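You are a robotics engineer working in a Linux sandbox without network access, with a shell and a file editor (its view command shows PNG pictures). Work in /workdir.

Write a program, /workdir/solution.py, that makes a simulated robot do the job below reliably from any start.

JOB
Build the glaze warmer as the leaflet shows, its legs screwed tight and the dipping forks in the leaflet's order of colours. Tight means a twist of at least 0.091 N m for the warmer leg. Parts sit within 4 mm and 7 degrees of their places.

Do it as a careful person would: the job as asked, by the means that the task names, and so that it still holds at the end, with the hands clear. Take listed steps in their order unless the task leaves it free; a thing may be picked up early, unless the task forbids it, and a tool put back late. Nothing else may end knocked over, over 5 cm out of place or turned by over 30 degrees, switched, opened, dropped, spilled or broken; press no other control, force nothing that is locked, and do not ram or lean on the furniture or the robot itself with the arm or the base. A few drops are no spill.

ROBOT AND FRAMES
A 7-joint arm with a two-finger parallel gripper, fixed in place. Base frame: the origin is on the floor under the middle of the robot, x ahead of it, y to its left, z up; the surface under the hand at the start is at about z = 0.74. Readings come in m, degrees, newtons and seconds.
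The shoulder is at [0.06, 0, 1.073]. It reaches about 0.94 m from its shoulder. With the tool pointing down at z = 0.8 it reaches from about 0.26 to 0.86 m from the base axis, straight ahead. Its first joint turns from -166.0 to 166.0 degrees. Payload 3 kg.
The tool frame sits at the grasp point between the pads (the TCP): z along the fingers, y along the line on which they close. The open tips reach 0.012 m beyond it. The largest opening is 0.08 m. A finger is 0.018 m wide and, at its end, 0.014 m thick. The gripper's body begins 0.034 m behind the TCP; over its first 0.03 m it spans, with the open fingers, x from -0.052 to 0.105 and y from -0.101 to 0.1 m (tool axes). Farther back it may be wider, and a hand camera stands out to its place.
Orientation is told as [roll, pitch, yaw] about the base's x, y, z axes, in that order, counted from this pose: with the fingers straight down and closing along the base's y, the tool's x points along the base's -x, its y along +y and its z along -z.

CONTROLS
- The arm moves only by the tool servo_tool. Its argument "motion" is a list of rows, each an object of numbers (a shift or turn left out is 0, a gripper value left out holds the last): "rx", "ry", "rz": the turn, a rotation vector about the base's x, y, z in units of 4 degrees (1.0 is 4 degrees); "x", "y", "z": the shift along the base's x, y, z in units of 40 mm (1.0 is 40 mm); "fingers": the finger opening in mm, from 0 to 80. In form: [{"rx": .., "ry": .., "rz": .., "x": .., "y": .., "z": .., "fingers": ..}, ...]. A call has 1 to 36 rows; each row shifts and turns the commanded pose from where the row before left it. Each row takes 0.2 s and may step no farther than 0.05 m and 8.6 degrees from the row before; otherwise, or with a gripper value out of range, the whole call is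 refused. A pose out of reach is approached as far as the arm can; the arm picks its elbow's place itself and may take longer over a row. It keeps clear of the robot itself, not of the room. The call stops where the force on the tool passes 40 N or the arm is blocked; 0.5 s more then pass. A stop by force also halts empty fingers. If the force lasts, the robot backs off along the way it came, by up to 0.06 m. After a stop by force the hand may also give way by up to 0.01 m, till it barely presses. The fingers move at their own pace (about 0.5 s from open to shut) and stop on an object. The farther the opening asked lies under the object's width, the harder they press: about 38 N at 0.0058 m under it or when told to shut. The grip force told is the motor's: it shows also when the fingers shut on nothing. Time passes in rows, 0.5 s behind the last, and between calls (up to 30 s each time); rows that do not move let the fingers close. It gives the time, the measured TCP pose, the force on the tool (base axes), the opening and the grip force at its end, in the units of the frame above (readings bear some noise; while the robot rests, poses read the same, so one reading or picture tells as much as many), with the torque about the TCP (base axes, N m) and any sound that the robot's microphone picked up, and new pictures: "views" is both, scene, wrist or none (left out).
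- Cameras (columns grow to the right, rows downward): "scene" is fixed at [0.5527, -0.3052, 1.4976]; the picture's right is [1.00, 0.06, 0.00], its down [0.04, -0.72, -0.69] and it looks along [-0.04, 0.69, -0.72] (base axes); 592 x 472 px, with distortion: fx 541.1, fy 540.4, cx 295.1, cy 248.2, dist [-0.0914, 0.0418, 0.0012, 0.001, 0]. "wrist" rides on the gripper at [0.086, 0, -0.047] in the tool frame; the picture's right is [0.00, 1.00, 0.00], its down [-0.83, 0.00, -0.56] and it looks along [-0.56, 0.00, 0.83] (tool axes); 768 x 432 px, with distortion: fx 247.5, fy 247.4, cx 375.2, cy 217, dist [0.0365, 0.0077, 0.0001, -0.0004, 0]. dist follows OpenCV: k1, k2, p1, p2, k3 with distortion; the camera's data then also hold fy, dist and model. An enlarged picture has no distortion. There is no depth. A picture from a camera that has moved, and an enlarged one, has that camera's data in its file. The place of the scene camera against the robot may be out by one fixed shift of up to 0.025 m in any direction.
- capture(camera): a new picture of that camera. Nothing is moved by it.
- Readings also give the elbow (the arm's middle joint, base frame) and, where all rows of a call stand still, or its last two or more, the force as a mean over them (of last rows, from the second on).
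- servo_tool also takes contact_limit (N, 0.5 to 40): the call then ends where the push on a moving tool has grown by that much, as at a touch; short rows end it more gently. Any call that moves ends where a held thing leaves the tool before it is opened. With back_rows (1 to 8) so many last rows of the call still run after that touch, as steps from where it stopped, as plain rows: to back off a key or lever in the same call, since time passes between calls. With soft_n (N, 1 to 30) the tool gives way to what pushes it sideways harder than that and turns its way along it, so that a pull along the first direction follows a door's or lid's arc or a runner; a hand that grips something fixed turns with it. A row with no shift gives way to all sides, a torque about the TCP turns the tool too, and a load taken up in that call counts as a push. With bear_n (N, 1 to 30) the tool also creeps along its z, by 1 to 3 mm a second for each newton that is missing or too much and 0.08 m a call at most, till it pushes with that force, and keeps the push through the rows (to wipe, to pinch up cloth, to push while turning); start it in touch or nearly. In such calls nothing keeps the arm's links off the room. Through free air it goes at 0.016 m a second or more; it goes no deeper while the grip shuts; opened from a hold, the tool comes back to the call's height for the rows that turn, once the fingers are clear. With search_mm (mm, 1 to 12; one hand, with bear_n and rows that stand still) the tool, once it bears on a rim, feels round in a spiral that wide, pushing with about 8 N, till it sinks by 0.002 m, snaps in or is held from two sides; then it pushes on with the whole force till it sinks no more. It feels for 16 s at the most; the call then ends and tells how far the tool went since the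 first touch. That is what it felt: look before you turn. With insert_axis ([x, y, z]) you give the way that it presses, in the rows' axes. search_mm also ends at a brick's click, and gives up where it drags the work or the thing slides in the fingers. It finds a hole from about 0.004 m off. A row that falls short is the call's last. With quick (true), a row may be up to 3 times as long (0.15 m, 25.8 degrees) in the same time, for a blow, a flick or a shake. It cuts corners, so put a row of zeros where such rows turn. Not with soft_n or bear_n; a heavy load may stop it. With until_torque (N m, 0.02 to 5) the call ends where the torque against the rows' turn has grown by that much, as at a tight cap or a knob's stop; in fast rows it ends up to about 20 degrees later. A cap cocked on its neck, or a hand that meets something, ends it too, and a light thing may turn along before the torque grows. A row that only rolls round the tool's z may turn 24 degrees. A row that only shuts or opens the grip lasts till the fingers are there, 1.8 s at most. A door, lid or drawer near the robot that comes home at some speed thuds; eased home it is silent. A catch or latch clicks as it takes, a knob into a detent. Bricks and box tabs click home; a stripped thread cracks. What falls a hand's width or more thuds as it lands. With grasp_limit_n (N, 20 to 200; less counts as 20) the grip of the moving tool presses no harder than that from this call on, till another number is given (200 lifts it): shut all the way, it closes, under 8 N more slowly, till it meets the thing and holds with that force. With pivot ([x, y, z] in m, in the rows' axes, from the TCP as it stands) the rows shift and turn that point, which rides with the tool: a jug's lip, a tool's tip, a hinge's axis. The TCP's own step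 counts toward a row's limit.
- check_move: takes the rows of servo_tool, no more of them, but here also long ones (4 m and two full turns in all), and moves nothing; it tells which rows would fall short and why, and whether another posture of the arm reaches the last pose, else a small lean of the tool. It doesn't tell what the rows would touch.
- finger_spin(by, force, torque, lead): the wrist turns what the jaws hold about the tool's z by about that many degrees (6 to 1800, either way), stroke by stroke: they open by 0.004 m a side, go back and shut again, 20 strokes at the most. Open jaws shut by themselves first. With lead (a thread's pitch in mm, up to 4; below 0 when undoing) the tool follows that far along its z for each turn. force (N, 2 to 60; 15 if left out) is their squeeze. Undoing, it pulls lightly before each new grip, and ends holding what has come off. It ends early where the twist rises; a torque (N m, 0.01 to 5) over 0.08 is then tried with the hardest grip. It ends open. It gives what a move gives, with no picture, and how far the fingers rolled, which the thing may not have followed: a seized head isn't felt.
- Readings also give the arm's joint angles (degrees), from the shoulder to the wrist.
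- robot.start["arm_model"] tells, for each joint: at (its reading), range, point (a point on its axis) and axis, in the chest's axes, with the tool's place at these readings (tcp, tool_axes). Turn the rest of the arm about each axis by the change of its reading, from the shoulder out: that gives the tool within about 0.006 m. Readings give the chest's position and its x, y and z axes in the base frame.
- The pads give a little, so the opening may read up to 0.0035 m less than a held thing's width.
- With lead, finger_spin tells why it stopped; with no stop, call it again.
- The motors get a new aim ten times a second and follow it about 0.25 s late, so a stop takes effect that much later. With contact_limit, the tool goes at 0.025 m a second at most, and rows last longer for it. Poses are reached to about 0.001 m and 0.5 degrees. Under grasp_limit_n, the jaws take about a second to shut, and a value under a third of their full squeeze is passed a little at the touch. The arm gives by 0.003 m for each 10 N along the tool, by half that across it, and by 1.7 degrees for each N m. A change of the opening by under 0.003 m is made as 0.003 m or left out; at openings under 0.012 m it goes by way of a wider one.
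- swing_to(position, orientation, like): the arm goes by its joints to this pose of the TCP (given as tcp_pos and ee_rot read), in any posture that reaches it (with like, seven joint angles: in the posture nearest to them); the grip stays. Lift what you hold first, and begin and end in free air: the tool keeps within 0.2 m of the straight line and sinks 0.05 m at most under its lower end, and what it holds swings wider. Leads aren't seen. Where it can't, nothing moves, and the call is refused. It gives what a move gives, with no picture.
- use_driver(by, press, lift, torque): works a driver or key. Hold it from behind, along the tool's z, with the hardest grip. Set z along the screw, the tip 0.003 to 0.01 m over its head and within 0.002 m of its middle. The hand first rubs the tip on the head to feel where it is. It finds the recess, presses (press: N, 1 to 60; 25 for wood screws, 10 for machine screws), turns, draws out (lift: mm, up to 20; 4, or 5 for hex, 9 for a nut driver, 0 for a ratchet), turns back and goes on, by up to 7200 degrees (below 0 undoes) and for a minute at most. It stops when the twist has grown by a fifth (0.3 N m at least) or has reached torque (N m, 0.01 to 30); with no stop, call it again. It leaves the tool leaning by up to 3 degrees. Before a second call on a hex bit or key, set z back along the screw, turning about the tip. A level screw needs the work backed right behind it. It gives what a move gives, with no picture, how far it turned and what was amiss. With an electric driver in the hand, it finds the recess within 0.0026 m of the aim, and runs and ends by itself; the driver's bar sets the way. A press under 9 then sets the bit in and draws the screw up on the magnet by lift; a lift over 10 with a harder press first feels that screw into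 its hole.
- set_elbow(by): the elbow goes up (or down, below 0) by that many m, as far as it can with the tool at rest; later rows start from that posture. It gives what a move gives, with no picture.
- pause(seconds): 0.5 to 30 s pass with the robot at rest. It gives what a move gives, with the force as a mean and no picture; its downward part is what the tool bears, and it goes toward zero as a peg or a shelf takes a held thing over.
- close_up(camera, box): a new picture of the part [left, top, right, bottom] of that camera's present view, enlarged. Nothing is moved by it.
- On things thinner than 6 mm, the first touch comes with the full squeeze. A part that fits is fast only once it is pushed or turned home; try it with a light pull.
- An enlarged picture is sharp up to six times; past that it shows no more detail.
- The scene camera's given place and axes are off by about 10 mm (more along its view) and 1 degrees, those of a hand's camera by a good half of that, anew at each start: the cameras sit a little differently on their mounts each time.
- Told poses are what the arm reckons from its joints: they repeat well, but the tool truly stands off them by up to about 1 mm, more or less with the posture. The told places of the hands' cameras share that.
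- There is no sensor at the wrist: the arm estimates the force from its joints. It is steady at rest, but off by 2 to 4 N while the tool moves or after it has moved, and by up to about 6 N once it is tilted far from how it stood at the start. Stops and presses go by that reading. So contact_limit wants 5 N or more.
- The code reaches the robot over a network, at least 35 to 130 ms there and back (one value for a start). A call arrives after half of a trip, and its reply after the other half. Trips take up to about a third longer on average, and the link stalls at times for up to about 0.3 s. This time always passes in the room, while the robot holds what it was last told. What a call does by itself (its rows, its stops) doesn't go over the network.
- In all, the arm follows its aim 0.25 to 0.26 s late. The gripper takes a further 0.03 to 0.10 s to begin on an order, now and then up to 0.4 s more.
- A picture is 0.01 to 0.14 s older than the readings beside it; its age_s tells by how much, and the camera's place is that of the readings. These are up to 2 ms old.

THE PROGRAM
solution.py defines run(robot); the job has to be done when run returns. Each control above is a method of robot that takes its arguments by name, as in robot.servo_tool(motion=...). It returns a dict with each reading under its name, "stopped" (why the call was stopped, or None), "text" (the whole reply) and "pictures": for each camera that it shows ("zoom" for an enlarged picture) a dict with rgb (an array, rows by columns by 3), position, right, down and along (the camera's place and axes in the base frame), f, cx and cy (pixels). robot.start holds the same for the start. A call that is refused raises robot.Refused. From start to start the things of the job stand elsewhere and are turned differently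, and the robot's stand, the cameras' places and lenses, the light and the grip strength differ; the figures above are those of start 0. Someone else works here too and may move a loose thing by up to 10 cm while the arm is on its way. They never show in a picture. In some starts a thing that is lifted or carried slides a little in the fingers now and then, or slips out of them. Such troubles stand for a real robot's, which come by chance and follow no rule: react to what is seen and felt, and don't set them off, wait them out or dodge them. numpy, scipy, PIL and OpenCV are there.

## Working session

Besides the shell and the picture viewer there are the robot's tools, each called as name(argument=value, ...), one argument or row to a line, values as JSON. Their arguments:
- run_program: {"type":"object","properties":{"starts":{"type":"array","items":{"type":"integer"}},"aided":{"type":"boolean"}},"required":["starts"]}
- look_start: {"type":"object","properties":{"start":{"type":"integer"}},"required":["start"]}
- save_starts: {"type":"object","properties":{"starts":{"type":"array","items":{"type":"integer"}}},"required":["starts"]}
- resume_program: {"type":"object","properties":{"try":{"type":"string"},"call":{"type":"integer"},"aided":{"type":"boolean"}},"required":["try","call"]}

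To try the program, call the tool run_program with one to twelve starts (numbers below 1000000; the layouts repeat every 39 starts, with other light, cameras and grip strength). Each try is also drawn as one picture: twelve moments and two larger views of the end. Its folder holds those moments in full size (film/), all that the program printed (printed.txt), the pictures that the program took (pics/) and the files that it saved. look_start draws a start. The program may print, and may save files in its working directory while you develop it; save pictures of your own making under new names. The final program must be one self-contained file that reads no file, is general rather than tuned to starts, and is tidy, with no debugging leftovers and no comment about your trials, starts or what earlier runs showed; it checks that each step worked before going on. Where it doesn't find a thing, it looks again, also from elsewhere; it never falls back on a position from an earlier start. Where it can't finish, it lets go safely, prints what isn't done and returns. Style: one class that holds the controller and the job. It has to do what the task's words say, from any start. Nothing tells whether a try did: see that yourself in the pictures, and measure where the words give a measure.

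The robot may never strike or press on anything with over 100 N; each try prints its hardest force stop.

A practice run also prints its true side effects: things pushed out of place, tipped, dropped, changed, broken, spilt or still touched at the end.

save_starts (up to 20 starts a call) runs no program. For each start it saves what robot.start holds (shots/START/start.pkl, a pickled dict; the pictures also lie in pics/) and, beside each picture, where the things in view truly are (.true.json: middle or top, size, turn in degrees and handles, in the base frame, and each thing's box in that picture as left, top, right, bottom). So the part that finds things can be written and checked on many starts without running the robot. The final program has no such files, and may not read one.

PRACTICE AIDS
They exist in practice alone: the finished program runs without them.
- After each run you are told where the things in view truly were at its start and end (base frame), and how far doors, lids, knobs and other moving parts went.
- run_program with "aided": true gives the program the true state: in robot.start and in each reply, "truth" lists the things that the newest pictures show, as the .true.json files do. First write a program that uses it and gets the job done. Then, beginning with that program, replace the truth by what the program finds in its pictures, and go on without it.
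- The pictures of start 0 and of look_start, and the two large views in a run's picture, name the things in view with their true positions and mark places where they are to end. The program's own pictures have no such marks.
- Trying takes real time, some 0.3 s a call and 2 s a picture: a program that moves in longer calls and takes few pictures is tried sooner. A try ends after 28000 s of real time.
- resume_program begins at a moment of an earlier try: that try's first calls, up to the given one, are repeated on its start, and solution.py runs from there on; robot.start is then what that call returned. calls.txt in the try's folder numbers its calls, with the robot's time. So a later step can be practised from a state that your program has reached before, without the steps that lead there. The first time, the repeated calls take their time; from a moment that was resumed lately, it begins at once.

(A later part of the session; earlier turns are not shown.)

run_program(
  starts=[134,135,136,137,138,139,140,141,142,143,144,145],
)

```text
start 134: the program ran to its end; ended at 930 s after 372 calls; force stops 0; side effects: none; picture: runs/036_start134/film.png
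truly, at the start (base frame, m): warmer base middle [0.381, 0.423, 0.758], turned -44.0 degrees; candle holder middle [0.261, 0.573, 0.759], turned -44.0 degrees; tealight middle [0.226, 0.623, 0.758], turned 118.0 degrees; wind screen middle [0.123, 0.71, 0.766], turned -147.0 degrees; top plate middle [0.295, 0.7, 0.766], turned -44.0 degrees; glaze pot middle [0.731, 0.327, 0.775], turned 143.0 degrees; glaze pot lid middle [0.436, 0.571, 0.765], turned -146.0 degrees; dip cup middle [0.587, 0.301, 0.767], turned 73.0 degrees; dip cup middle [0.69, 0.191, 0.767], turned 21.0 degrees; blue dipping fork middle [0.553, 0.181, 0.811], turned -44.0 degrees; green dipping fork middle [0.488, 0.243, 0.811], turned -44.0 degrees; yellow dipping fork middle [0.585, 0.149, 0.811], turned -44.0 degrees; pink dipping fork middle [0.521, 0.212, 0.811], turned -44.0 degrees; warmer leg middle [0.099, 0.618, 0.798], turned -44.0 degrees; warmer leg middle [0.132, 0.587, 0.798], turned -44.0 degrees; warmer leg middle [0.164, 0.555, 0.798], turned -44.0 degrees
truly, at the end (base frame, m): warmer base middle [0.381, 0.422, 0.758], turned -44.0 degrees; wind screen middle [0.341, 0.459, 0.782], turned 178.0 degrees; top plate middle [0.354, 0.447, 0.829], turned -43.0 degrees; glaze pot middle [0.321, 0.478, 0.842], turned -44.0 degrees; glaze pot lid middle [0.34, 0.461, 0.877], turned 69.0 degrees; dip cup middle [0.423, 0.336, 0.776], turned 9.0 degrees; dip cup middle [0.469, 0.385, 0.776], turned 18.0 degrees; blue dipping fork middle [0.368, 0.375, 0.83], turned 2.0 degrees; green dipping fork middle [0.387, 0.396, 0.83], turned 1.0 degrees; yellow dipping fork middle [0.407, 0.417, 0.83], turned -18.0 degrees; pink dipping fork middle [0.427, 0.437, 0.83], turned -19.0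 degrees; warmer leg middle [0.28, 0.458, 0.799], turned 16.0 degrees; warmer leg middle [0.34, 0.521, 0.799], turned -13.0 degrees; warmer leg middle [0.343, 0.399, 0.799], turned -17.0 degrees; warmer leg middle [0.402, 0.462, 0.799], turned -19.0 degrees; beech work board middle [0.419, 0.463, 0.745], turned -44.0 degrees
#154 holder slipped out of the fingers (lift 102 way 0)

start 135: the program ran to its end; ended at 955 s after 377 calls; force stops 0; side effects: none; picture: runs/036_start135/film.png
truly, at the start (base frame, m): warmer base middle [0.454, 0.336, 0.758], turned -46.0 degrees; candle holder middle [0.34, 0.512, 0.759], turned -169.0 degrees; tealight middle [0.29, 0.708, 0.758], turned 150.0 degrees; wind screen middle [0.26, 0.568, 0.766], turned -69.0 degrees; top plate middle [0.38, 0.616, 0.766], turned -46.0 degrees; glaze pot middle [0.826, 0.223, 0.775], turned -66.0 degrees; glaze pot lid middle [0.571, 0.422, 0.765], turned 167.0 degrees; dip cup middle [0.667, 0.178, 0.767], turned -44.0 degrees; dip cup middle [0.724, 0.118, 0.767], turned 99.0 degrees; blue dipping fork middle [0.616, 0.087, 0.811], turned -46.0 degrees; green dipping fork middle [0.554, 0.152, 0.811], turned -46.0 degrees; yellow dipping fork middle [0.647, 0.054, 0.811], turned -46.0 degrees; pink dipping fork middle [0.585, 0.119, 0.811], turned -46.0 degrees; warmer leg middle [0.181, 0.542, 0.798], turned -46.0 degrees; warmer leg middle [0.212, 0.51, 0.798], turned -46.0 degrees; warmer leg middle [0.243, 0.477, 0.798], turned -46.0 degrees
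truly, at the end (base frame, m): warmer base middle [0.453, 0.335, 0.758], turned -46.0 degrees; wind screen middle [0.415, 0.374, 0.782], turned -95.0 degrees; top plate middle [0.428, 0.36, 0.829], turned -46.0 degrees; glaze pot middle [0.398, 0.391, 0.842], turned -47.0 degrees; glaze pot lid middle [0.415, 0.373, 0.877], turned 31.0 degrees; dip cup middle [0.491, 0.246, 0.776], turned -155.0 degrees; dip cup middle [0.539, 0.293, 0.776], turned 103.0 degrees; blue dipping fork middle [0.438, 0.287, 0.83], turned 7.0 degrees; green dipping fork middle [0.458, 0.307, 0.83], turned -3.0 degrees; yellow dipping fork middle [0.479, 0.326, 0.83], turned -12.0 degrees; pink dipping fork middle [0.499, 0.345, 0.83], turned -12.0 degrees; warmer leg middle [0.354, 0.375, 0.799], turned 6.0 degrees; warmer leg middle [0.416, 0.435, 0.799], turned -8.0 degrees; warmer leg middle [0.414, 0.313, 0.799], turned -17.0 degrees; warmer leg middle [0.475, 0.373, 0.799], turned -18.0 degrees; beech work board middle [0.494, 0.374, 0.745], turned -46.0 degrees
#224 cup slid [ 3. -2. -3.] [ 0. 12.  0.] sh0.39 lift 35 way 4 | #225 cup slipped out of the fingers (lift 35 way 3)

start 136: the program ran to its end; ended at 1110 s after 436 calls; force stops 0; side effects: none; picture: runs/036_start136/film.png
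truly, at the start (base frame, m): warmer base middle [0.499, 0.385, 0.758], turned -45.0 degrees; candle holder middle [0.382, 0.537, 0.759], turned -45.0 degrees; tealight middle [0.327, 0.593, 0.758], turned -45.0 degrees; wind screen middle [0.297, 0.747, 0.766], turned -107.0 degrees; top plate middle [0.419, 0.663, 0.766], turned -45.0 degrees; glaze pot middle [0.775, 0.322, 0.775], turned 94.0 degrees; glaze pot lid middle [0.614, 0.461, 0.765], turned -16.0 degrees; dip cup middle [0.642, 0.257, 0.767], turned 145.0 degrees; dip cup middle [0.746, 0.194, 0.767], turned -45.0 degrees; blue dipping fork middle [0.666, 0.14, 0.811], turned -45.0 degrees; green dipping fork middle [0.603, 0.203, 0.811], turned -45.0 degrees; yellow dipping fork middle [0.698, 0.108, 0.811], turned -45.0 degrees; pink dipping fork middle [0.635, 0.171, 0.811], turned -45.0 degrees; warmer leg middle [0.221, 0.585, 0.798], turned -45.0 degrees; warmer leg middle [0.253, 0.553, 0.798], turned -45.0 degrees; warmer leg middle [0.285, 0.521, 0.798], turned -45.0 degrees
truly, at the end (base frame, m): warmer base middle [0.496, 0.384, 0.758], turned -45.0 degrees; top plate middle [0.471, 0.409, 0.829], turned -46.0 degrees; glaze pot middle [0.441, 0.44, 0.842], turned -46.0 degrees; glaze pot lid middle [0.458, 0.423, 0.877], turned -150.0 degrees; dip cup middle [0.535, 0.297, 0.776], turned 85.0 degrees; dip cup middle [0.584, 0.345, 0.776], turned -56.0 degrees; blue dipping fork middle [0.481, 0.336, 0.83], turned 0.0 degrees; green dipping fork middle [0.502, 0.356, 0.83], turned -10.0 degrees; yellow dipping fork middle [0.522, 0.375, 0.83], turned -9.0 degrees; pink dipping fork middle [0.541, 0.396, 0.83], turned -22.0 degrees; warmer leg middle [0.397, 0.423, 0.799], turned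 25.0 degrees; warmer leg middle [0.457, 0.362, 0.799], turned -15.0 degrees; warmer leg middle [0.518, 0.423, 0.799], turned -16.0 degrees; beech work board middle [0.538, 0.424, 0.745], turned -45.0 degrees; fork block middle [0.651, 0.156, 0.781], turned -45.0 degrees; leg block middle [0.269, 0.537, 0.758], turned -45.0 degrees
#67 search leg | > leg did not come tight. | #142 leg is not where it was (lift 4 way 241) | #152 detour leg | #181 search leg | #276 cup slipped out of the fingers (lift 16 way 0) | #365 search blue fork | #383 search green fork | #401 search yellow fork | #427 doubt pot 0.98 5

start 137: the program ran to its end; ended at 927 s after 354 calls; force stops 0; side effects: none; picture: runs/036_start137/film.png
truly, at the start (base frame, m): warmer base middle [0.424, 0.323, 0.758], turned -46.0 degrees; candle holder middle [0.31, 0.477, 0.759], turned -46.0 degrees; tealight middle [0.224, 0.561, 0.758], turned -129.0 degrees; wind screen middle [0.236, 0.667, 0.766], turned -98.0 degrees; top plate middle [0.349, 0.602, 0.766], turned -46.0 degrees; glaze pot middle [0.763, 0.203, 0.775], turned -116.0 degrees; glaze pot lid middle [0.538, 0.429, 0.765], turned 146.0 degrees; dip cup middle [0.684, 0.292, 0.767], turned 107.0 degrees; dip cup middle [0.645, 0.132, 0.767], turned -163.0 degrees; blue dipping fork middle [0.587, 0.074, 0.811], turned -46.0 degrees; green dipping fork middle [0.525, 0.139, 0.811], turned -46.0 degrees; yellow dipping fork middle [0.619, 0.042, 0.811], turned -46.0 degrees; pink dipping fork middle [0.556, 0.107, 0.811], turned -46.0 degrees; warmer leg middle [0.15, 0.528, 0.798], turned -46.0 degrees; warmer leg middle [0.181, 0.496, 0.798], turned -46.0 degrees; warmer leg middle [0.212, 0.463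, 0.798], turned -46.0 degrees
truly, at the end (base frame, m): warmer base middle [0.424, 0.322, 0.758], turned -46.0 degrees; top plate middle [0.399, 0.348, 0.829], turned -46.0 degrees; glaze pot middle [0.368, 0.381, 0.842], turned -46.0 degrees; glaze pot lid middle [0.386, 0.362, 0.877], turned 109.0 degrees; dip cup middle [0.462, 0.234, 0.776], turned 10.0 degrees; dip cup middle [0.511, 0.279, 0.776], turned -178.0 degrees; blue dipping fork middle [0.41, 0.276, 0.83], turned 8.0 degrees; green dipping fork middle [0.43, 0.296, 0.83], turned -2.0 degrees; yellow dipping fork middle [0.45, 0.316, 0.83], turned -11.0 degrees; pink dipping fork middle [0.47, 0.335, 0.83], turned -11.0 degrees; warmer leg middle [0.325, 0.363, 0.799], turned 7.0 degrees; warmer leg middle [0.385, 0.301, 0.799], turned -17.0 degrees; warmer leg middle [0.447, 0.361, 0.799], turned -16.0 degrees; beech work board middle [0.464, 0.361, 0.745], turned -46.0 degrees; fork block middle [0.572, 0.091, 0.781], turned -46.0 degrees; leg block middle [0.196, 0.479, 0.758], turned -47.0 degrees
#240 search cup

start 138: the program ran to its end; ended at 1005 s after 387 calls; force stops 0; side effects: none; picture: runs/036_start138/film.png
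truly, at the start (base frame, m): warmer base middle [0.569, 0.315, 0.758], turned -45.0 degrees; candle holder middle [0.453, 0.467, 0.759], turned -45.0 degrees; tealight middle [0.245, 0.55, 0.758], turned -132.0 degrees; wind screen middle [0.339, 0.58, 0.766], turned -45.0 degrees; top plate middle [0.489, 0.593, 0.766], turned -45.0 degrees; glaze pot middle [0.898, 0.158, 0.775], turned -40.0 degrees; glaze pot lid middle [0.689, 0.372, 0.765], turned 44.0 degrees; dip cup middle [0.77, 0.207, 0.767], turned 131.0 degrees; dip cup middle [0.795, 0.101, 0.767], turned 42.0 degrees; blue dipping fork middle [0.737, 0.069, 0.811], turned -45.0 degrees; green dipping fork middle [0.674, 0.133, 0.811], turned -45.0 degrees; yellow dipping fork middle [0.769, 0.037, 0.811], turned -45.0 degrees; pink dipping fork middle [0.705, 0.101, 0.811], turned -45.0 degrees; warmer leg middle [0.292, 0.514, 0.798], turned -45.0 degrees; warmer leg middle [0.324, 0.483, 0.798], turned -45.0 degrees; warmer leg middle [0.355, 0.451, 0.798], turned -45.0 degrees
truly, at the end (base frame, m): warmer base middle [0.567, 0.314, 0.758], turned -45.0 degrees; top plate middle [0.541, 0.339, 0.829], turned -45.0 degrees; glaze pot middle [0.51, 0.37, 0.842], turned -43.0 degrees; glaze pot lid middle [0.528, 0.353, 0.877], turned -90.0 degrees; dip cup middle [0.607, 0.227, 0.776], turned 46.0 degrees; dip cup middle [0.655, 0.275, 0.776], turned -123.0 degrees; blue dipping fork middle [0.554, 0.268, 0.83], turned 0.0 degrees; green dipping fork middle [0.574, 0.288, 0.83], turned -20.0 degrees; yellow dipping fork middle [0.593, 0.307, 0.83], turned -20.0 degrees; pink dipping fork middle [0.613, 0.328, 0.83], turned -10.0 degrees; warmer leg middle [0.467, 0.352, 0.799], turned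 13.0 degrees; warmer leg middle [0.528, 0.292, 0.799], turned -27.0 degrees; warmer leg middle [0.589, 0.353, 0.799], turned -23.0 degrees; beech work board middle [0.608, 0.353, 0.745], turned -45.0 degrees; fork block middle [0.721, 0.085, 0.781], turned -45.0 degrees; leg block middle [0.339, 0.467, 0.758], turned -45.0 degrees
#227 detour cup | #259 detour pot

start 139: the program ran to its end; ended at 918 s after 358 calls; force stops 0; side effects: none; picture: runs/036_start139/film.png
truly, at the start (base frame, m): warmer base middle [0.499, 0.456, 0.758], turned -45.0 degrees; candle holder middle [0.382, 0.608, 0.759], turned -45.0 degrees; tealight middle [0.332, 0.648, 0.758], turned 43.0 degrees; wind screen middle [0.242, 0.758, 0.766], turned -22.0 degrees; top plate middle [0.419, 0.734, 0.766], turned -45.0 degrees; glaze pot middle [0.764, 0.399, 0.775], turned -9.0 degrees; glaze pot lid middle [0.658, 0.502, 0.765], turned -45.0 degrees; dip cup middle [0.675, 0.336, 0.767], turned -45.0 degrees; dip cup middle [0.735, 0.245, 0.767], turned -78.0 degrees; blue dipping fork middle [0.666, 0.21, 0.811], turned -45.0 degrees; green dipping fork middle [0.603, 0.274, 0.811], turned -45.0 degrees; yellow dipping fork middle [0.698, 0.179, 0.811], turned -45.0 degrees; pink dipping fork middle [0.635, 0.242, 0.811], turned -45.0 degrees; warmer leg middle [0.221, 0.656, 0.798], turned -45.0 degrees; warmer leg middle [0.253, 0.624, 0.798], turned -45.0 degrees; warmer leg middle [0.285, 0.592, 0.798], turned -45.0 degrees
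truly, at the end (base frame, m): warmer base middle [0.498, 0.455, 0.758], turned -45.0 degrees; top plate middle [0.472, 0.479, 0.829], turned -45.0 degrees; glaze pot middle [0.442, 0.511, 0.842], turned -45.0 degrees; glaze pot lid middle [0.459, 0.492, 0.877], turned -27.0 degrees; dip cup middle [0.537, 0.367, 0.776], turned 170.0 degrees; dip cup middle [0.587, 0.415, 0.776], turned -102.0 degrees; blue dipping fork middle [0.484, 0.407, 0.83], turned 0.0 degrees; green dipping fork middle [0.504, 0.426, 0.83], turned 0.0 degrees; yellow dipping fork middle [0.524, 0.447, 0.83], turned -20.0 degrees; pink dipping fork middle [0.543, 0.466, 0.83], turned -20.0 degrees; warmer leg middle [0.398, 0.493, 0.799], turned 12.0 degrees; warmer leg middle [0.459, 0.554, 0.799], turned -4.0 degrees; warmer leg middle [0.459, 0.433, 0.799], turned -11.0 degrees; warmer leg middle [0.52, 0.494, 0.799], turned -16.0 degrees; beech work board middle [0.538, 0.495, 0.745], turned -45.0 degrees; fork block middle [0.651, 0.226, 0.781], turned -45.0 degrees

start 140: the program ran to its end; ended at 912 s after 361 calls; force stops 0; side effects: none; picture: runs/036_start140/film.png
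truly, at the start (base frame, m): warmer base middle [0.569, 0.315, 0.758], turned -45.0 degrees; candle holder middle [0.453, 0.467, 0.759], turned -45.0 degrees; tealight middle [0.397, 0.522, 0.758], turned -45.0 degrees; wind screen middle [0.301, 0.601, 0.766], turned 57.0 degrees; top plate middle [0.489, 0.593, 0.766], turned -45.0 degrees; glaze pot middle [0.873, 0.216, 0.775], turned -45.0 degrees; glaze pot lid middle [0.681, 0.398, 0.765], turned 153.0 degrees; dip cup middle [0.766, 0.214, 0.767], turned -134.0 degrees; dip cup middle [0.804, 0.103, 0.767], turned 20.0 degrees; blue dipping fork middle [0.737, 0.069, 0.811], turned -45.0 degrees; green dipping fork middle [0.674, 0.133, 0.811], turned -45.0 degrees; yellow dipping fork middle [0.769, 0.037, 0.811], turned -45.0 degrees; pink dipping fork middle [0.705, 0.101, 0.811], turned -45.0 degrees; warmer leg middle [0.292, 0.514, 0.798], turned -45.0 degrees; warmer leg middle [0.324, 0.483, 0.798], turned -45.0 degrees; warmer leg middle [0.355, 0.451, 0.798], turned -45.0 degrees
truly, at the end (base frame, m): warmer base middle [0.567, 0.312, 0.758], turned -44.0 degrees; top plate middle [0.54, 0.337, 0.829], turned -45.0 degrees; glaze pot middle [0.511, 0.369, 0.842], turned -46.0 degrees; glaze pot lid middle [0.528, 0.35, 0.877], turned 7.0 degrees; dip cup middle [0.608, 0.226, 0.776], turned 141.0 degrees; dip cup middle [0.656, 0.274, 0.776], turned 6.0 degrees; blue dipping fork middle [0.552, 0.265, 0.83], turned 9.0 degrees; green dipping fork middle [0.571, 0.285, 0.83], turned -20.0 degrees; yellow dipping fork middle [0.591, 0.305, 0.83], turned -20.0 degrees; pink dipping fork middle [0.611, 0.324, 0.83], turned -9.0 degrees; warmer leg middle [0.466, 0.35, 0.799], turned 14.0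 degrees; warmer leg middle [0.526, 0.411, 0.799], turned -18.0 degrees; warmer leg middle [0.528, 0.29, 0.799], turned -25.0 degrees; warmer leg middle [0.588, 0.352, 0.799], turned -40.0 degrees; beech work board middle [0.608, 0.353, 0.745], turned -45.0 degrees; fork block middle [0.721, 0.085, 0.781], turned -45.0 degrees

start 141: the program ran to its end; ended at 898 s after 359 calls; force stops 0; side effects: none; picture: runs/036_start141/film.png
truly, at the start (base frame, m): warmer base middle [0.392, 0.421, 0.758], turned -45.0 degrees; candle holder middle [0.276, 0.573, 0.759], turned -45.0 degrees; tealight middle [0.219, 0.608, 0.758], turned -9.0 degrees; wind screen middle [0.146, 0.732, 0.766], turned 173.0 degrees; top plate middle [0.313, 0.699, 0.766], turned -45.0 degrees; glaze pot middle [0.696, 0.322, 0.775], turned -45.0 degrees; glaze pot lid middle [0.508, 0.501, 0.765], turned 41.0 degrees; dip cup middle [0.552, 0.307, 0.767], turned 179.0 degrees; dip cup middle [0.675, 0.218, 0.767], turned -158.0 degrees; blue dipping fork middle [0.56, 0.175, 0.811], turned -45.0 degrees; green dipping fork middle [0.497, 0.239, 0.811], turned -45.0 degrees; yellow dipping fork middle [0.592, 0.143, 0.811], turned -45.0 degrees; pink dipping fork middle [0.529, 0.207, 0.811], turned -45.0 degrees; warmer leg middle [0.115, 0.62, 0.798], turned -45.0 degrees; warmer leg middle [0.147, 0.589, 0.798], turned -45.0 degrees; warmer leg middle [0.179, 0.557, 0.798], turned -45.0 degrees
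truly, at the end (base frame, m): warmer base middle [0.391, 0.419, 0.758], turned -44.0 degrees; top plate middle [0.365, 0.445, 0.829], turned -44.0 degrees; glaze pot middle [0.334, 0.476, 0.842], turned -44.0 degrees; glaze pot lid middle [0.351, 0.458, 0.877], turned -83.0 degrees; dip cup middle [0.43, 0.332, 0.776], turned 125.0 degrees; dip cup middle [0.479, 0.381, 0.776], turned 178.0 degrees; blue dipping fork middle [0.378, 0.373, 0.83], turned 0.0 degrees; green dipping fork middle [0.397, 0.393, 0.83], turned 1.0 degrees; yellow dipping fork middle [0.417, 0.414, 0.83], turned -20.0 degrees; pink dipping fork middle [0.437, 0.433, 0.83], turned -18.0 degrees; warmer leg middle [0.291, 0.457, 0.799], turned 20.0 degrees; warmer leg middle [0.351, 0.518, 0.799], turned -14.0 degrees; warmer leg middle [0.352, 0.397, 0.799], turned -2.0 degrees; warmer leg middle [0.413, 0.458, 0.799], turned -9.0 degrees; beech work board middle [0.431, 0.46, 0.745], turned -45.0 degrees; fork block middle [0.545, 0.191, 0.781], turned -45.0 degrees

start 142: the program ran to its end; ended at 921 s after 364 calls; force stops 0; side effects: none; picture: runs/036_start142/film.png
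truly, at the start (base frame, m): warmer base middle [0.418, 0.38, 0.758], turned -45.0 degrees; candle holder middle [0.303, 0.544, 0.759], turned -7.0 degrees; tealight middle [0.248, 0.588, 0.758], turned -45.0 degrees; wind screen middle [0.202, 0.711, 0.766], turned 48.0 degrees; top plate middle [0.34, 0.658, 0.766], turned -45.0 degrees; glaze pot middle [0.744, 0.291, 0.775], turned -47.0 degrees; glaze pot lid middle [0.474, 0.561, 0.765], turned 130.0 degrees; dip cup middle [0.594, 0.258, 0.767], turned -45.0 degrees; dip cup middle [0.677, 0.18, 0.767], turned -131.0 degrees; blue dipping fork middle [0.584, 0.133, 0.811], turned -45.0 degrees; green dipping fork middle [0.521, 0.197, 0.811], turned -45.0 degrees; yellow dipping fork middle [0.616, 0.101, 0.811], turned -45.0 degrees; pink dipping fork middle [0.553, 0.165, 0.811], turned -45.0 degrees; warmer leg middle [0.142, 0.581, 0.798], turned -45.0 degrees; warmer leg middle [0.174, 0.549, 0.798], turned -45.0 degrees; warmer leg middle [0.205, 0.517, 0.798], turned -45.0 degrees
truly, at the end (base frame, m): warmer base middle [0.418, 0.38, 0.758], turned -45.0 degrees; wind screen middle [0.379, 0.419, 0.782], turned 12.0 degrees; top plate middle [0.392, 0.405, 0.829], turned -45.0 degrees; glaze pot middle [0.361, 0.437, 0.842], turned -45.0 degrees; glaze pot lid middle [0.38, 0.42, 0.877], turned 105.0 degrees; dip cup middle [0.456, 0.292, 0.776], turned 170.0 degrees; dip cup middle [0.505, 0.339, 0.776], turned -136.0 degrees; blue dipping fork middle [0.404, 0.333, 0.83], turned 0.0 degrees; green dipping fork middle [0.423, 0.353, 0.83], turned -1.0 degrees; yellow dipping fork middle [0.444, 0.373, 0.83], turned -10.0 degrees; pink dipping fork middle [0.464, 0.393, 0.83], turned -22.0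 degrees; warmer leg middle [0.318, 0.419, 0.799], turned 15.0 degrees; warmer leg middle [0.38, 0.48, 0.799], turned -5.0 degrees; warmer leg middle [0.379, 0.358, 0.799], turned -10.0 degrees; warmer leg middle [0.44, 0.418, 0.799], turned -28.0 degrees; beech work board middle [0.457, 0.418, 0.745], turned -45.0 degrees
#148 holder is not where it was (lift 0 way 0)

start 143: the program ran to its end; ended at 905 s after 358 calls; force stops 0; side effects: none; picture: runs/036_start143/film.png
truly, at the start (base frame, m): warmer base middle [0.467, 0.347, 0.758], turned -46.0 degrees; candle holder middle [0.352, 0.501, 0.759], turned -46.0 degrees; tealight middle [0.298, 0.556, 0.758], turned -46.0 degrees; wind screen middle [0.218, 0.654, 0.766], turned 19.0 degrees; top plate middle [0.391, 0.626, 0.766], turned -46.0 degrees; glaze pot middle [0.77, 0.271, 0.775], turned 158.0 degrees; glaze pot lid middle [0.551, 0.472, 0.765], turned -121.0 degrees; dip cup middle [0.643, 0.225, 0.767], turned -46.0 degrees; dip cup middle [0.738, 0.115, 0.767], turned 20.0 degrees; blue dipping fork middle [0.632, 0.1, 0.811], turned -46.0 degrees; green dipping fork middle [0.569, 0.164, 0.811], turned -46.0 degrees; yellow dipping fork middle [0.664, 0.067, 0.811], turned -46.0 degrees; pink dipping fork middle [0.601, 0.132, 0.811], turned -46.0 degrees; warmer leg middle [0.192, 0.55, 0.798], turned -46.0 degrees; warmer leg middle [0.224, 0.518, 0.798], turned -46.0 degrees; warmer leg middle [0.255, 0.486, 0.798], turned -46.0 degrees
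truly, at the end (base frame, m): warmer base middle [0.466, 0.347, 0.758], turned -45.0 degrees; top plate middle [0.44, 0.372, 0.829], turned -46.0 degrees; glaze pot middle [0.409, 0.404, 0.842], turned -45.0 degrees; glaze pot lid middle [0.427, 0.386, 0.877], turned 84.0 degrees; dip cup middle [0.506, 0.26, 0.776], turned 159.0 degrees; dip cup middle [0.552, 0.307, 0.776], turned -45.0 degrees; blue dipping fork middle [0.451, 0.3, 0.83], turned 8.0 degrees; green dipping fork middle [0.472, 0.319, 0.83], turned -11.0 degrees; yellow dipping fork middle [0.492, 0.339, 0.83], turned -21.0 degrees; pink dipping fork middle [0.511, 0.359, 0.83], turned -10.0 degrees; warmer leg middle [0.366, 0.386, 0.799], turned 6.0 degrees; warmer leg middle [0.427, 0.446, 0.799], turned -9.0 degrees; warmer leg middle [0.427, 0.325, 0.799], turned -16.0 degrees; warmer leg middle [0.488, 0.385, 0.799], turned -16.0 degrees; beech work board middle [0.507, 0.386, 0.745], turned -46.0 degrees; fork block middle [0.617, 0.116, 0.781], turned -46.0 degrees

start 144: the program ran to its end; ended at 1048 s after 411 calls; force stops 0; side effects: none; picture: runs/036_start144/film.png
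truly, at the start (base frame, m): warmer base middle [0.534, 0.421, 0.758], turned -45.0 degrees; candle holder middle [0.375, 0.621, 0.759], turned -8.0 degrees; tealight middle [0.365, 0.775, 0.758], turned -14.0 degrees; wind screen middle [0.278, 0.713, 0.766], turned 45.0 degrees; top plate middle [0.454, 0.699, 0.766], turned -45.0 degrees; glaze pot middle [0.878, 0.342, 0.775], turned 150.0 degrees; glaze pot lid middle [0.656, 0.508, 0.765], turned 36.0 degrees; dip cup middle [0.755, 0.313, 0.767], turned 73.0 degrees; dip cup middle [0.817, 0.17, 0.767], turned -149.0 degrees; blue dipping fork middle [0.702, 0.175, 0.811], turned -45.0 degrees; green dipping fork middle [0.638, 0.239, 0.811], turned -45.0 degrees; yellow dipping fork middle [0.734, 0.143, 0.811], turned -45.0 degrees; pink dipping fork middle [0.67, 0.207, 0.811], turned -45.0 degrees; warmer leg middle [0.256, 0.62, 0.798], turned -45.0 degrees; warmer leg middle [0.288, 0.589, 0.798], turned -45.0 degrees; warmer leg middle [0.32, 0.557, 0.798], turned -45.0 degrees
truly, at the end (base frame, m): warmer base middle [0.534, 0.42, 0.758], turned -45.0 degrees; top plate middle [0.509, 0.444, 0.829], turned -45.0 degrees; glaze pot middle [0.477, 0.475, 0.842], turned -45.0 degrees; glaze pot lid middle [0.494, 0.458, 0.877], turned -99.0 degrees; dip cup middle [0.573, 0.332, 0.776], turned -62.0 degrees; dip cup middle [0.622, 0.38, 0.776], turned -23.0 degrees; blue dipping fork middle [0.521, 0.371, 0.83], turned 0.0 degrees; green dipping fork middle [0.54, 0.391, 0.83], turned -10.0 degrees; yellow dipping fork middle [0.56, 0.411, 0.83], turned -20.0 degrees; pink dipping fork middle [0.579, 0.432, 0.83], turned -19.0 degrees; warmer leg middle [0.435, 0.458, 0.799], turned 33.0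 degrees; warmer leg middle [0.495, 0.519, 0.799], turned -26.0 degrees; warmer leg middle [0.496, 0.398, 0.799], turned -20.0 degrees; warmer leg middle [0.556, 0.458, 0.799], turned -31.0 degrees; beech work board middle [0.573, 0.459, 0.745], turned -45.0 degrees; fork block middle [0.686, 0.191, 0.781], turned -45.0 degrees
#65 leg slid [-1.  0. 22.] [-1.  0. -0.] sh0.98 lift 0 way 0 | > leg slid too far in the fingers. | #144 leg slid [-1.  0. 12.] [-1. -0. -0.] sh0.96 lift 9 way 1 | #186 detour tealight | #245 search plate | #280 detour pot

start 145: the program ran to its end; ended at 891 s after 358 calls; force stops 1, the hardest at 40 N; side effects: none; picture: runs/036_start145/film.png
truly, at the start (base frame, m): warmer base middle [0.458, 0.428, 0.758], turned -44.0 degrees; candle holder middle [0.34, 0.578, 0.759], turned -44.0 degrees; tealight middle [0.284, 0.633, 0.758], turned -44.0 degrees; wind screen middle [0.225, 0.69, 0.766], turned -44.0 degrees; top plate middle [0.375, 0.705, 0.766], turned -44.0 degrees; glaze pot middle [0.819, 0.302, 0.775], turned -51.0 degrees; glaze pot lid middle [0.515, 0.607, 0.765], turned 0.0 degrees; dip cup middle [0.686, 0.269, 0.767], turned 95.0 degrees; dip cup middle [0.748, 0.181, 0.767], turned 145.0 degrees; blue dipping fork middle [0.628, 0.184, 0.811], turned -44.0 degrees; green dipping fork middle [0.564, 0.247, 0.811], turned -44.0 degrees; yellow dipping fork middle [0.66, 0.152, 0.811], turned -44.0 degrees; pink dipping fork middle [0.596, 0.215, 0.811], turned -44.0 degrees; warmer leg middle [0.178, 0.625, 0.798], turned -44.0 degrees; warmer leg middle [0.21, 0.593, 0.798], turned -44.0 degrees; warmer leg middle [0.243, 0.562, 0.798], turned -44.0 degrees
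truly, at the end (base frame, m): warmer base middle [0.457, 0.426, 0.758], turned -44.0 degrees; top plate middle [0.43, 0.45, 0.829], turned -45.0 degrees; glaze pot middle [0.398, 0.483, 0.842], turned -45.0 degrees; glaze pot lid middle [0.416, 0.464, 0.877], turned -25.0 degrees; dip cup middle [0.497, 0.339, 0.776], turned 30.0 degrees; dip cup middle [0.545, 0.387, 0.776], turned 150.0 degrees; blue dipping fork middle [0.442, 0.379, 0.83], turned 1.0 degrees; green dipping fork middle [0.462, 0.398, 0.83], turned 1.0 degrees; yellow dipping fork middle [0.481, 0.419, 0.83], turned -9.0 degrees; pink dipping fork middle [0.501, 0.438, 0.83], turned -20.0 degrees; warmer leg middle [0.356, 0.463, 0.799], turned 15.0 degrees; warmer leg middle [0.416, 0.525, 0.799], turned -19.0 degrees; warmer leg middle [0.418, 0.403, 0.799], turned -24.0 degrees; warmer leg middle [0.478, 0.465, 0.799], turned -23.0 degrees; beech work board middle [0.496, 0.467, 0.745], turned -44.0 degrees; fork block middle [0.612, 0.199, 0.781], turned -44.0 degrees
#181 search tealight
```

```bash
cd /workdir/runs; awk '/#58 /,/#72 /' 036_start136/log.txt | grep -v close_up | cut -c1-200; grep -E "finger_spin" 036_start136/log.txt | sed -n 8,26p | cut -c1-30,95-230; awk '/#94 /,/#103 /' 036_start136/log.txt | cut -c1-170 | grep -v TEXT; echo ====; grep -B9 -A3 "passed its limit" 036_start145/log.txt | cut -c1-220
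```

```text
   #58 t198 servo_tool 1 {} -> [283.8 521.9 859.1] [0.3, -0.3, 99.9] F[0.8, 1.1, 1.5] T[0.04, 0.02, 0.21] w26.4
   #59 t202 servo_tool 12 {'contact_limit': 8} -> [283.6 522.6 810.3] [-0.2, 0.2, 100.0] F[1.2, 0.0, 1.2] T[-0.01, 0.07, 0.15] w26.4
   #60 t203 servo_tool 1 {} -> [284.  522.4 810.5] [-0.2, 0.2, 100.0] F[1.7, -0.6, 2.1] T[0.12, 0.27, 0.1] w15.6
   #61 t204 servo_tool 4 {} -> [283.6 522.2 822.6] [-0.2, 0.2, 100.0] F[1.1, 1.0, -1.3] T[-0.01, -0.07, 0.08] w15.6
   #62 t205 servo_tool 1 {} -> [284.  522.2 832.9] [-0.2, 0.2, 100.0] F[-1.1, 0.3, -0.4] T[0.1, -0.21, 0.16] w15.6
  grip share 0.95 [ 0.25  0.6  51.2 ] axis [-0.03 -0.08]
  took True
   #64 t208 servo_tool 9 {} -> [459.4 364.1 832.9] [0.1, 0.0, 122.6] F[-2.0, 0.0, 0.4] T[-0.06, -0.22, 0.31] w15.6
  grip share 0.91 [-0.44  0.45 51.83] axis [-0.01  0.2 ]
  support base n 89 share 1.00 shift [ 0.16 -0.3   0.16] dyaw 0.04; held-seat [-0.58  0.81 18.21] lean 0.10
  goal [459.98 363.29 814.69]
   #66 t210 servo_tool 4 {'contact_limit': 7} -> [459.5 363.3 820.1] [0.1, -0.1, 122.7] F[-0.8, 0.8, 0.5] T[0.04, -0.16, -0.02] w15.6
   #67 t211 servo_tool 5 {'contact_limit': 7} -> [460.7 363.2 816.3] [0.1, -0.1, 122.7] F[-1.5, 2.9, 1.1] T[-0.44, -0.23, 0.21] w15.6 STOP stopped in row 5: the force on the tool changed by as much as
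   #68 t218 servo_tool 2 {'bear_n': 8, 'search_mm': 3, 'insert_axis': [0, 0, -1]} -> [459.4 363.3 813.5] [0.0, 0.0, 122.5] F[-0.4, 1.3, 1.4] T[0.19, -0.06, 0.19] w15.6 STOP stopped in row 2: it sank a
      TEXT mean force: [-1.01, 1.33, 8.7] | the tool went since the first touch: [-0.0012, -0.0001, -0.0029] | stopped in row 2: it sank and bears again, or is held from two sides; the commanded pose 
   #69 t226 finger_spin 0 {'by': 150, 'force': 15, 'torque': 0.1365, 'lead': 1.0} -> [460.1 361.4 813.1] [0.0, -0.1, -27.7] F[-1.1, 1.0, 2.8] T[0.05, -0.12, 0.11] w25.6
      TEXT mean force: [-0.75, 0.89, 2.13] | fingers rolled: 150.0 | strokes: 2
   #70 t233 servo_tool 31 {} -> [459.8 361.3 812.9] [0.0, 0.1, 122.5] F[0.0, 0.5, 0.9] T[-0.16, 0.01, 0.23] w25.6
   #71 t241 finger_spin 0 {'by': 150, 'force': 15, 'torque': 0.1365, 'lead': 1.0} -> [459.3 362.4 812.8] [-0.1, 0.0, -27.6] F[0.8, 0.7, 2.1] T[-0.01, -0.09, 0.14] w25.6
      TEXT mean force: [0.88, 0.59, 1.86] | fingers rolled: 150.0 | strokes: 2
   #72 t247 servo_tool 30 {} -> [460.  361.7 813.3] [0.2, 0.0, 122.4] F[-0.1, 0.0, 1.0] T[0.27, -0.02, 0.08] w25.6
   #52 t192 finger_spin 0 {'by4.1 814.5] [0.0, 0.2, 89.7] F[-0.9, 0.6, 0.4] T[0.07, -0.13, 0.15] w25.2 STOP the twist at the wrist rose to the torque asked for
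   #69 t226 finger_spin 0 {'by1.4 813.1] [0.0, -0.1, -27.7] F[-1.1, 1.0, 2.8] T[0.05, -0.12, 0.11] w25.6
   #71 t241 finger_spin 0 {'by2.4 812.8] [-0.1, 0.0, -27.6] F[0.8, 0.7, 2.1] T[-0.01, -0.09, 0.14] w25.6
   #73 t255 finger_spin 0 {'by2.1 812.9] [0.0, -0.2, -27.6] F[0.6, 1.0, -0.1] T[-0.06, -0.05, 0.26] w25.6
   #75 t270 finger_spin 0 {'by1.5 812.5] [-0.2, -0.1, -27.6] F[-0.9, 0.5, 0.6] T[-0.04, -0.14, 0.13] w25.6
   #77 t284 finger_spin 0 {'by2.3 812.4] [0.0, -0.1, -27.9] F[-1.9, 1.2, 1.7] T[-0.24, -0.25, 0.07] w25.6
   #79 t299 finger_spin 0 {'by1.3 812.1] [-0.2, -0.1, -27.7] F[-1.2, 0.1, 0.3] T[-0.05, -0.01, -0.02] w25.6
   #81 t314 finger_spin 0 {'by2.2 812.2] [0.1, 0.0, -27.8] F[-0.7, -1.6, 0.8] T[-0.03, -0.23, 0.13] w25.2
   #83 t332 finger_spin 0 {'by2.4 812.3] [0.0, 0.1, 91.4] F[-0.6, -0.3, 1.7] T[0.13, 0.05, -0.04] w25.2 STOP the twist at the wrist rose to the torque asked for
   #101 t360 finger_spin 0 {'b82.4 812.3] [-0.1, 0.1, -19.5] F[-0.7, 0.7, 2.6] T[-0.21, -0.03, -0.08] w25.6
   #103 t375 finger_spin 0 {'b83.4 812.2] [0.0, -0.3, -19.1] F[1.0, -1.0, 1.4] T[0.27, 0.1, 0.26] w25.6
   #105 t390 finger_spin 0 {'b82.6 812.2] [0.0, 0.0, -19.7] F[0.0, 1.1, 2.5] T[-0.07, 0.03, 0.17] w25.6
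   #107 t404 finger_spin 0 {'b83.1 812.6] [-0.1, -0.1, -19.4] F[-0.6, 0.9, -0.8] T[0.07, -0.16, 0.21] w25.6
   #109 t419 finger_spin 0 {'b82.8 812.2] [0.1, 0.1, -19.6] F[0.8, -1.4, 1.4] T[0.22, 0.14, 0.1] w25.6
   #111 t433 finger_spin 0 {'b82.8 811.5] [0.0, -0.3, -19.6] F[0.6, 1.0, 1.1] T[-0.11, 0.11, 0.24] w25.6
   #113 t448 finger_spin 0 {'b82.7 811. ] [0.0, 0.0, -19.5] F[0.4, -0.6, 1.8] T[0.26, -0.2, 0.13] w25.6
   #115 t467 finger_spin 0 {'b83.1 811.2] [0.0, 0.2, 127.4] F[-1.7, -0.5, 0.5] T[-0.04, -0.26, 0.1] w25.2 STOP the twist at the wrist rose to the torque asked for
   #131 t494 finger_spin 0 {'b19.4 817. ] [-0.2, 0.4, -18.5] F[-0.3, -0.2, 0.1] T[0.08, -0.13, 0.06] w25.6
   #133 t504 finger_spin 0 {'b19.  816.6] [-0.1, -0.1, 131.3] F[0.0, 0.0, 0.6] T[0.02, -0.14, 0.34] w0.4 STOP the jaws are shut, and hold nothing
   #94 close_up {'camera': 'wrist', 'box': [153, 195, 574, 432]}
  grip share 0.91 [-0.02  0.14 51.19] axis [-0.09  0.1 ]
  took True
   #95 t348 servo_tool 9 {} -> [460.7 485.6 833.3] [-0.4, 0.2, 130.6] F[-0.4, 0.1, 1.1] T[-0.04, 0.01, 0.08] w15.6
   #96 close_up {'camera': 'wrist', 'box': [124, 149, 627, 432]}
  grip share 0.84 [-0.24  0.34 52.33] axis [-0.14  0.16]
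  support base n 94 share 1.00 shift [-1.57 -1.96  0.06] dyaw 0.11; held-seat [ 2.7   2.63 18.21] lean 0.65
   #97 t349 servo_tool 1 {} -> [458.1 483.1 833.6] [0.4, -0.1, 130.7] F[-2.1, 1.6, 0.2] T[0.15, -0.24, -0.06] w15.6
   #98 close_up {'camera': 'wrist', 'box': [119, 148, 624, 432]}
  grip share 0.91 [-0.26 -0.03 52.15] axis [-0.19  0.26]
  support base n 95 share 1.00 shift [0.15 0.09 0.21] dyaw 0.03; held-seat [-0.51  0.04 18.53] lean 0.16
  goal [458.61 483.06 815.07]
   #99 t351 servo_tool 4 {'contact_limit': 7} -> [458.8 482.8 821.2] [0.4, -0.1, 130.7] F[-0.6, -0.3, 0.9] T[0.04, -0.16, 0.27] w15.6
   #100 t353 servo_tool 6 {'contact_limit': 7} -> [457.9 483.8 813.6] [0.3, -0.1, 130.7] F[-0.2, 3.4, 2.9] T[0.03, -0.08, 0.01] w15.6
   #101 t360 finger_spin 0 {'by': 150, 'force': 15, 'torque': 0.1365, 'lead': 1.0} -> [459.9 482.4 812.3] [-0.1, 0.1, -19.5] F[-0.7, 0.7, 2.6] T[-0.21, -0.03, -0.08] w25.
   #102 t367 servo_tool 31 {} -> [459.8 482.7 812.5] [-0.3, 0.3, 130.7] F[0.0, 1.0, 0.4] T[0.19, -0.07, 0.16] w25.6
   #103 t375 finger_spin 0 {'by': 150, 'force': 15, 'torque': 0.1365, 'lead': 1.0} -> [458.  483.4 812.2] [0.0, -0.3, -19.1] F[1.0, -1.0, 1.4] T[0.27, 0.1, 0.26] w25.6
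====
  grip share 0.98 [-1.05  0.03 21.46] axis [0.17 0.38]
  support base n 41 share 1.00 shift [-0.24  0.72  0.23] dyaw 0.32; held-seat [ 2.08 -2.03 23.1 ] lean 0.19
   #159 t598 servo_tool 1 {} -> [415.9 462.6 801.2] [0.2, 0.1, 44.9] F[-1.1, 0.2, -0.1] T[-0.09, -0.02, 0.17] w43.9
   #160 close_up {'camera': 'wrist', 'box': [197, 185, 537, 376]}
  grip share 0.99 [-0.96  0.01 21.37] axis [0.15 0.45]
  support base n 38 share 1.00 shift [ 0.05 -0.26  0.21] dyaw 0.00; held-seat [-0.01  0.05 22.61] lean 0.25
  goal [415.91 462.55 778.59]
   #161 t600 servo_tool 4 {'contact_limit': 7} -> [415.6 463.1 788.6] [0.2, 0.1, 44.9] F[-1.0, 0.8, -0.6] T[-0.11, -0.01, 0.2] w43.9
   #162 t602 servo_tool 9 {'contact_limit': 7} -> [415.9 462.4 778.3] [0.2, 0.0, 44.9] F[-1.8, 1.0, 2.2] T[-0.12, -0.09, 0.13] w43.9
   #163 t603 servo_tool 1 {} -> [415.7 462.4 778.2] [0.0, 0.0, 44.9] F[-1.8, 1.0, 1.5] T[-0.13, -0.06, 0.08] w53.8 STOP stopped in row 1: the force on the tool passed its limit at 40 N (the readings are from after the st
   #164 t604 servo_tool 1 {} -> [415.7 462.4 778.2] [0.0, 0.0, 44.9] F[-1.1, 1.4, 0.5] T[-0.07, -0.02, 0.12] w50.9
   #165 t605 servo_tool 2 {} -> [415.9 462.8 815.3] [0.0, 0.0, 44.8] F[-2.3, 0.7, 0.6] T[0.02, -0.13, 0.07] w50.9
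   #166 close_up {'camera': 'wrist', 'box': [255, 180, 478, 305]}
```

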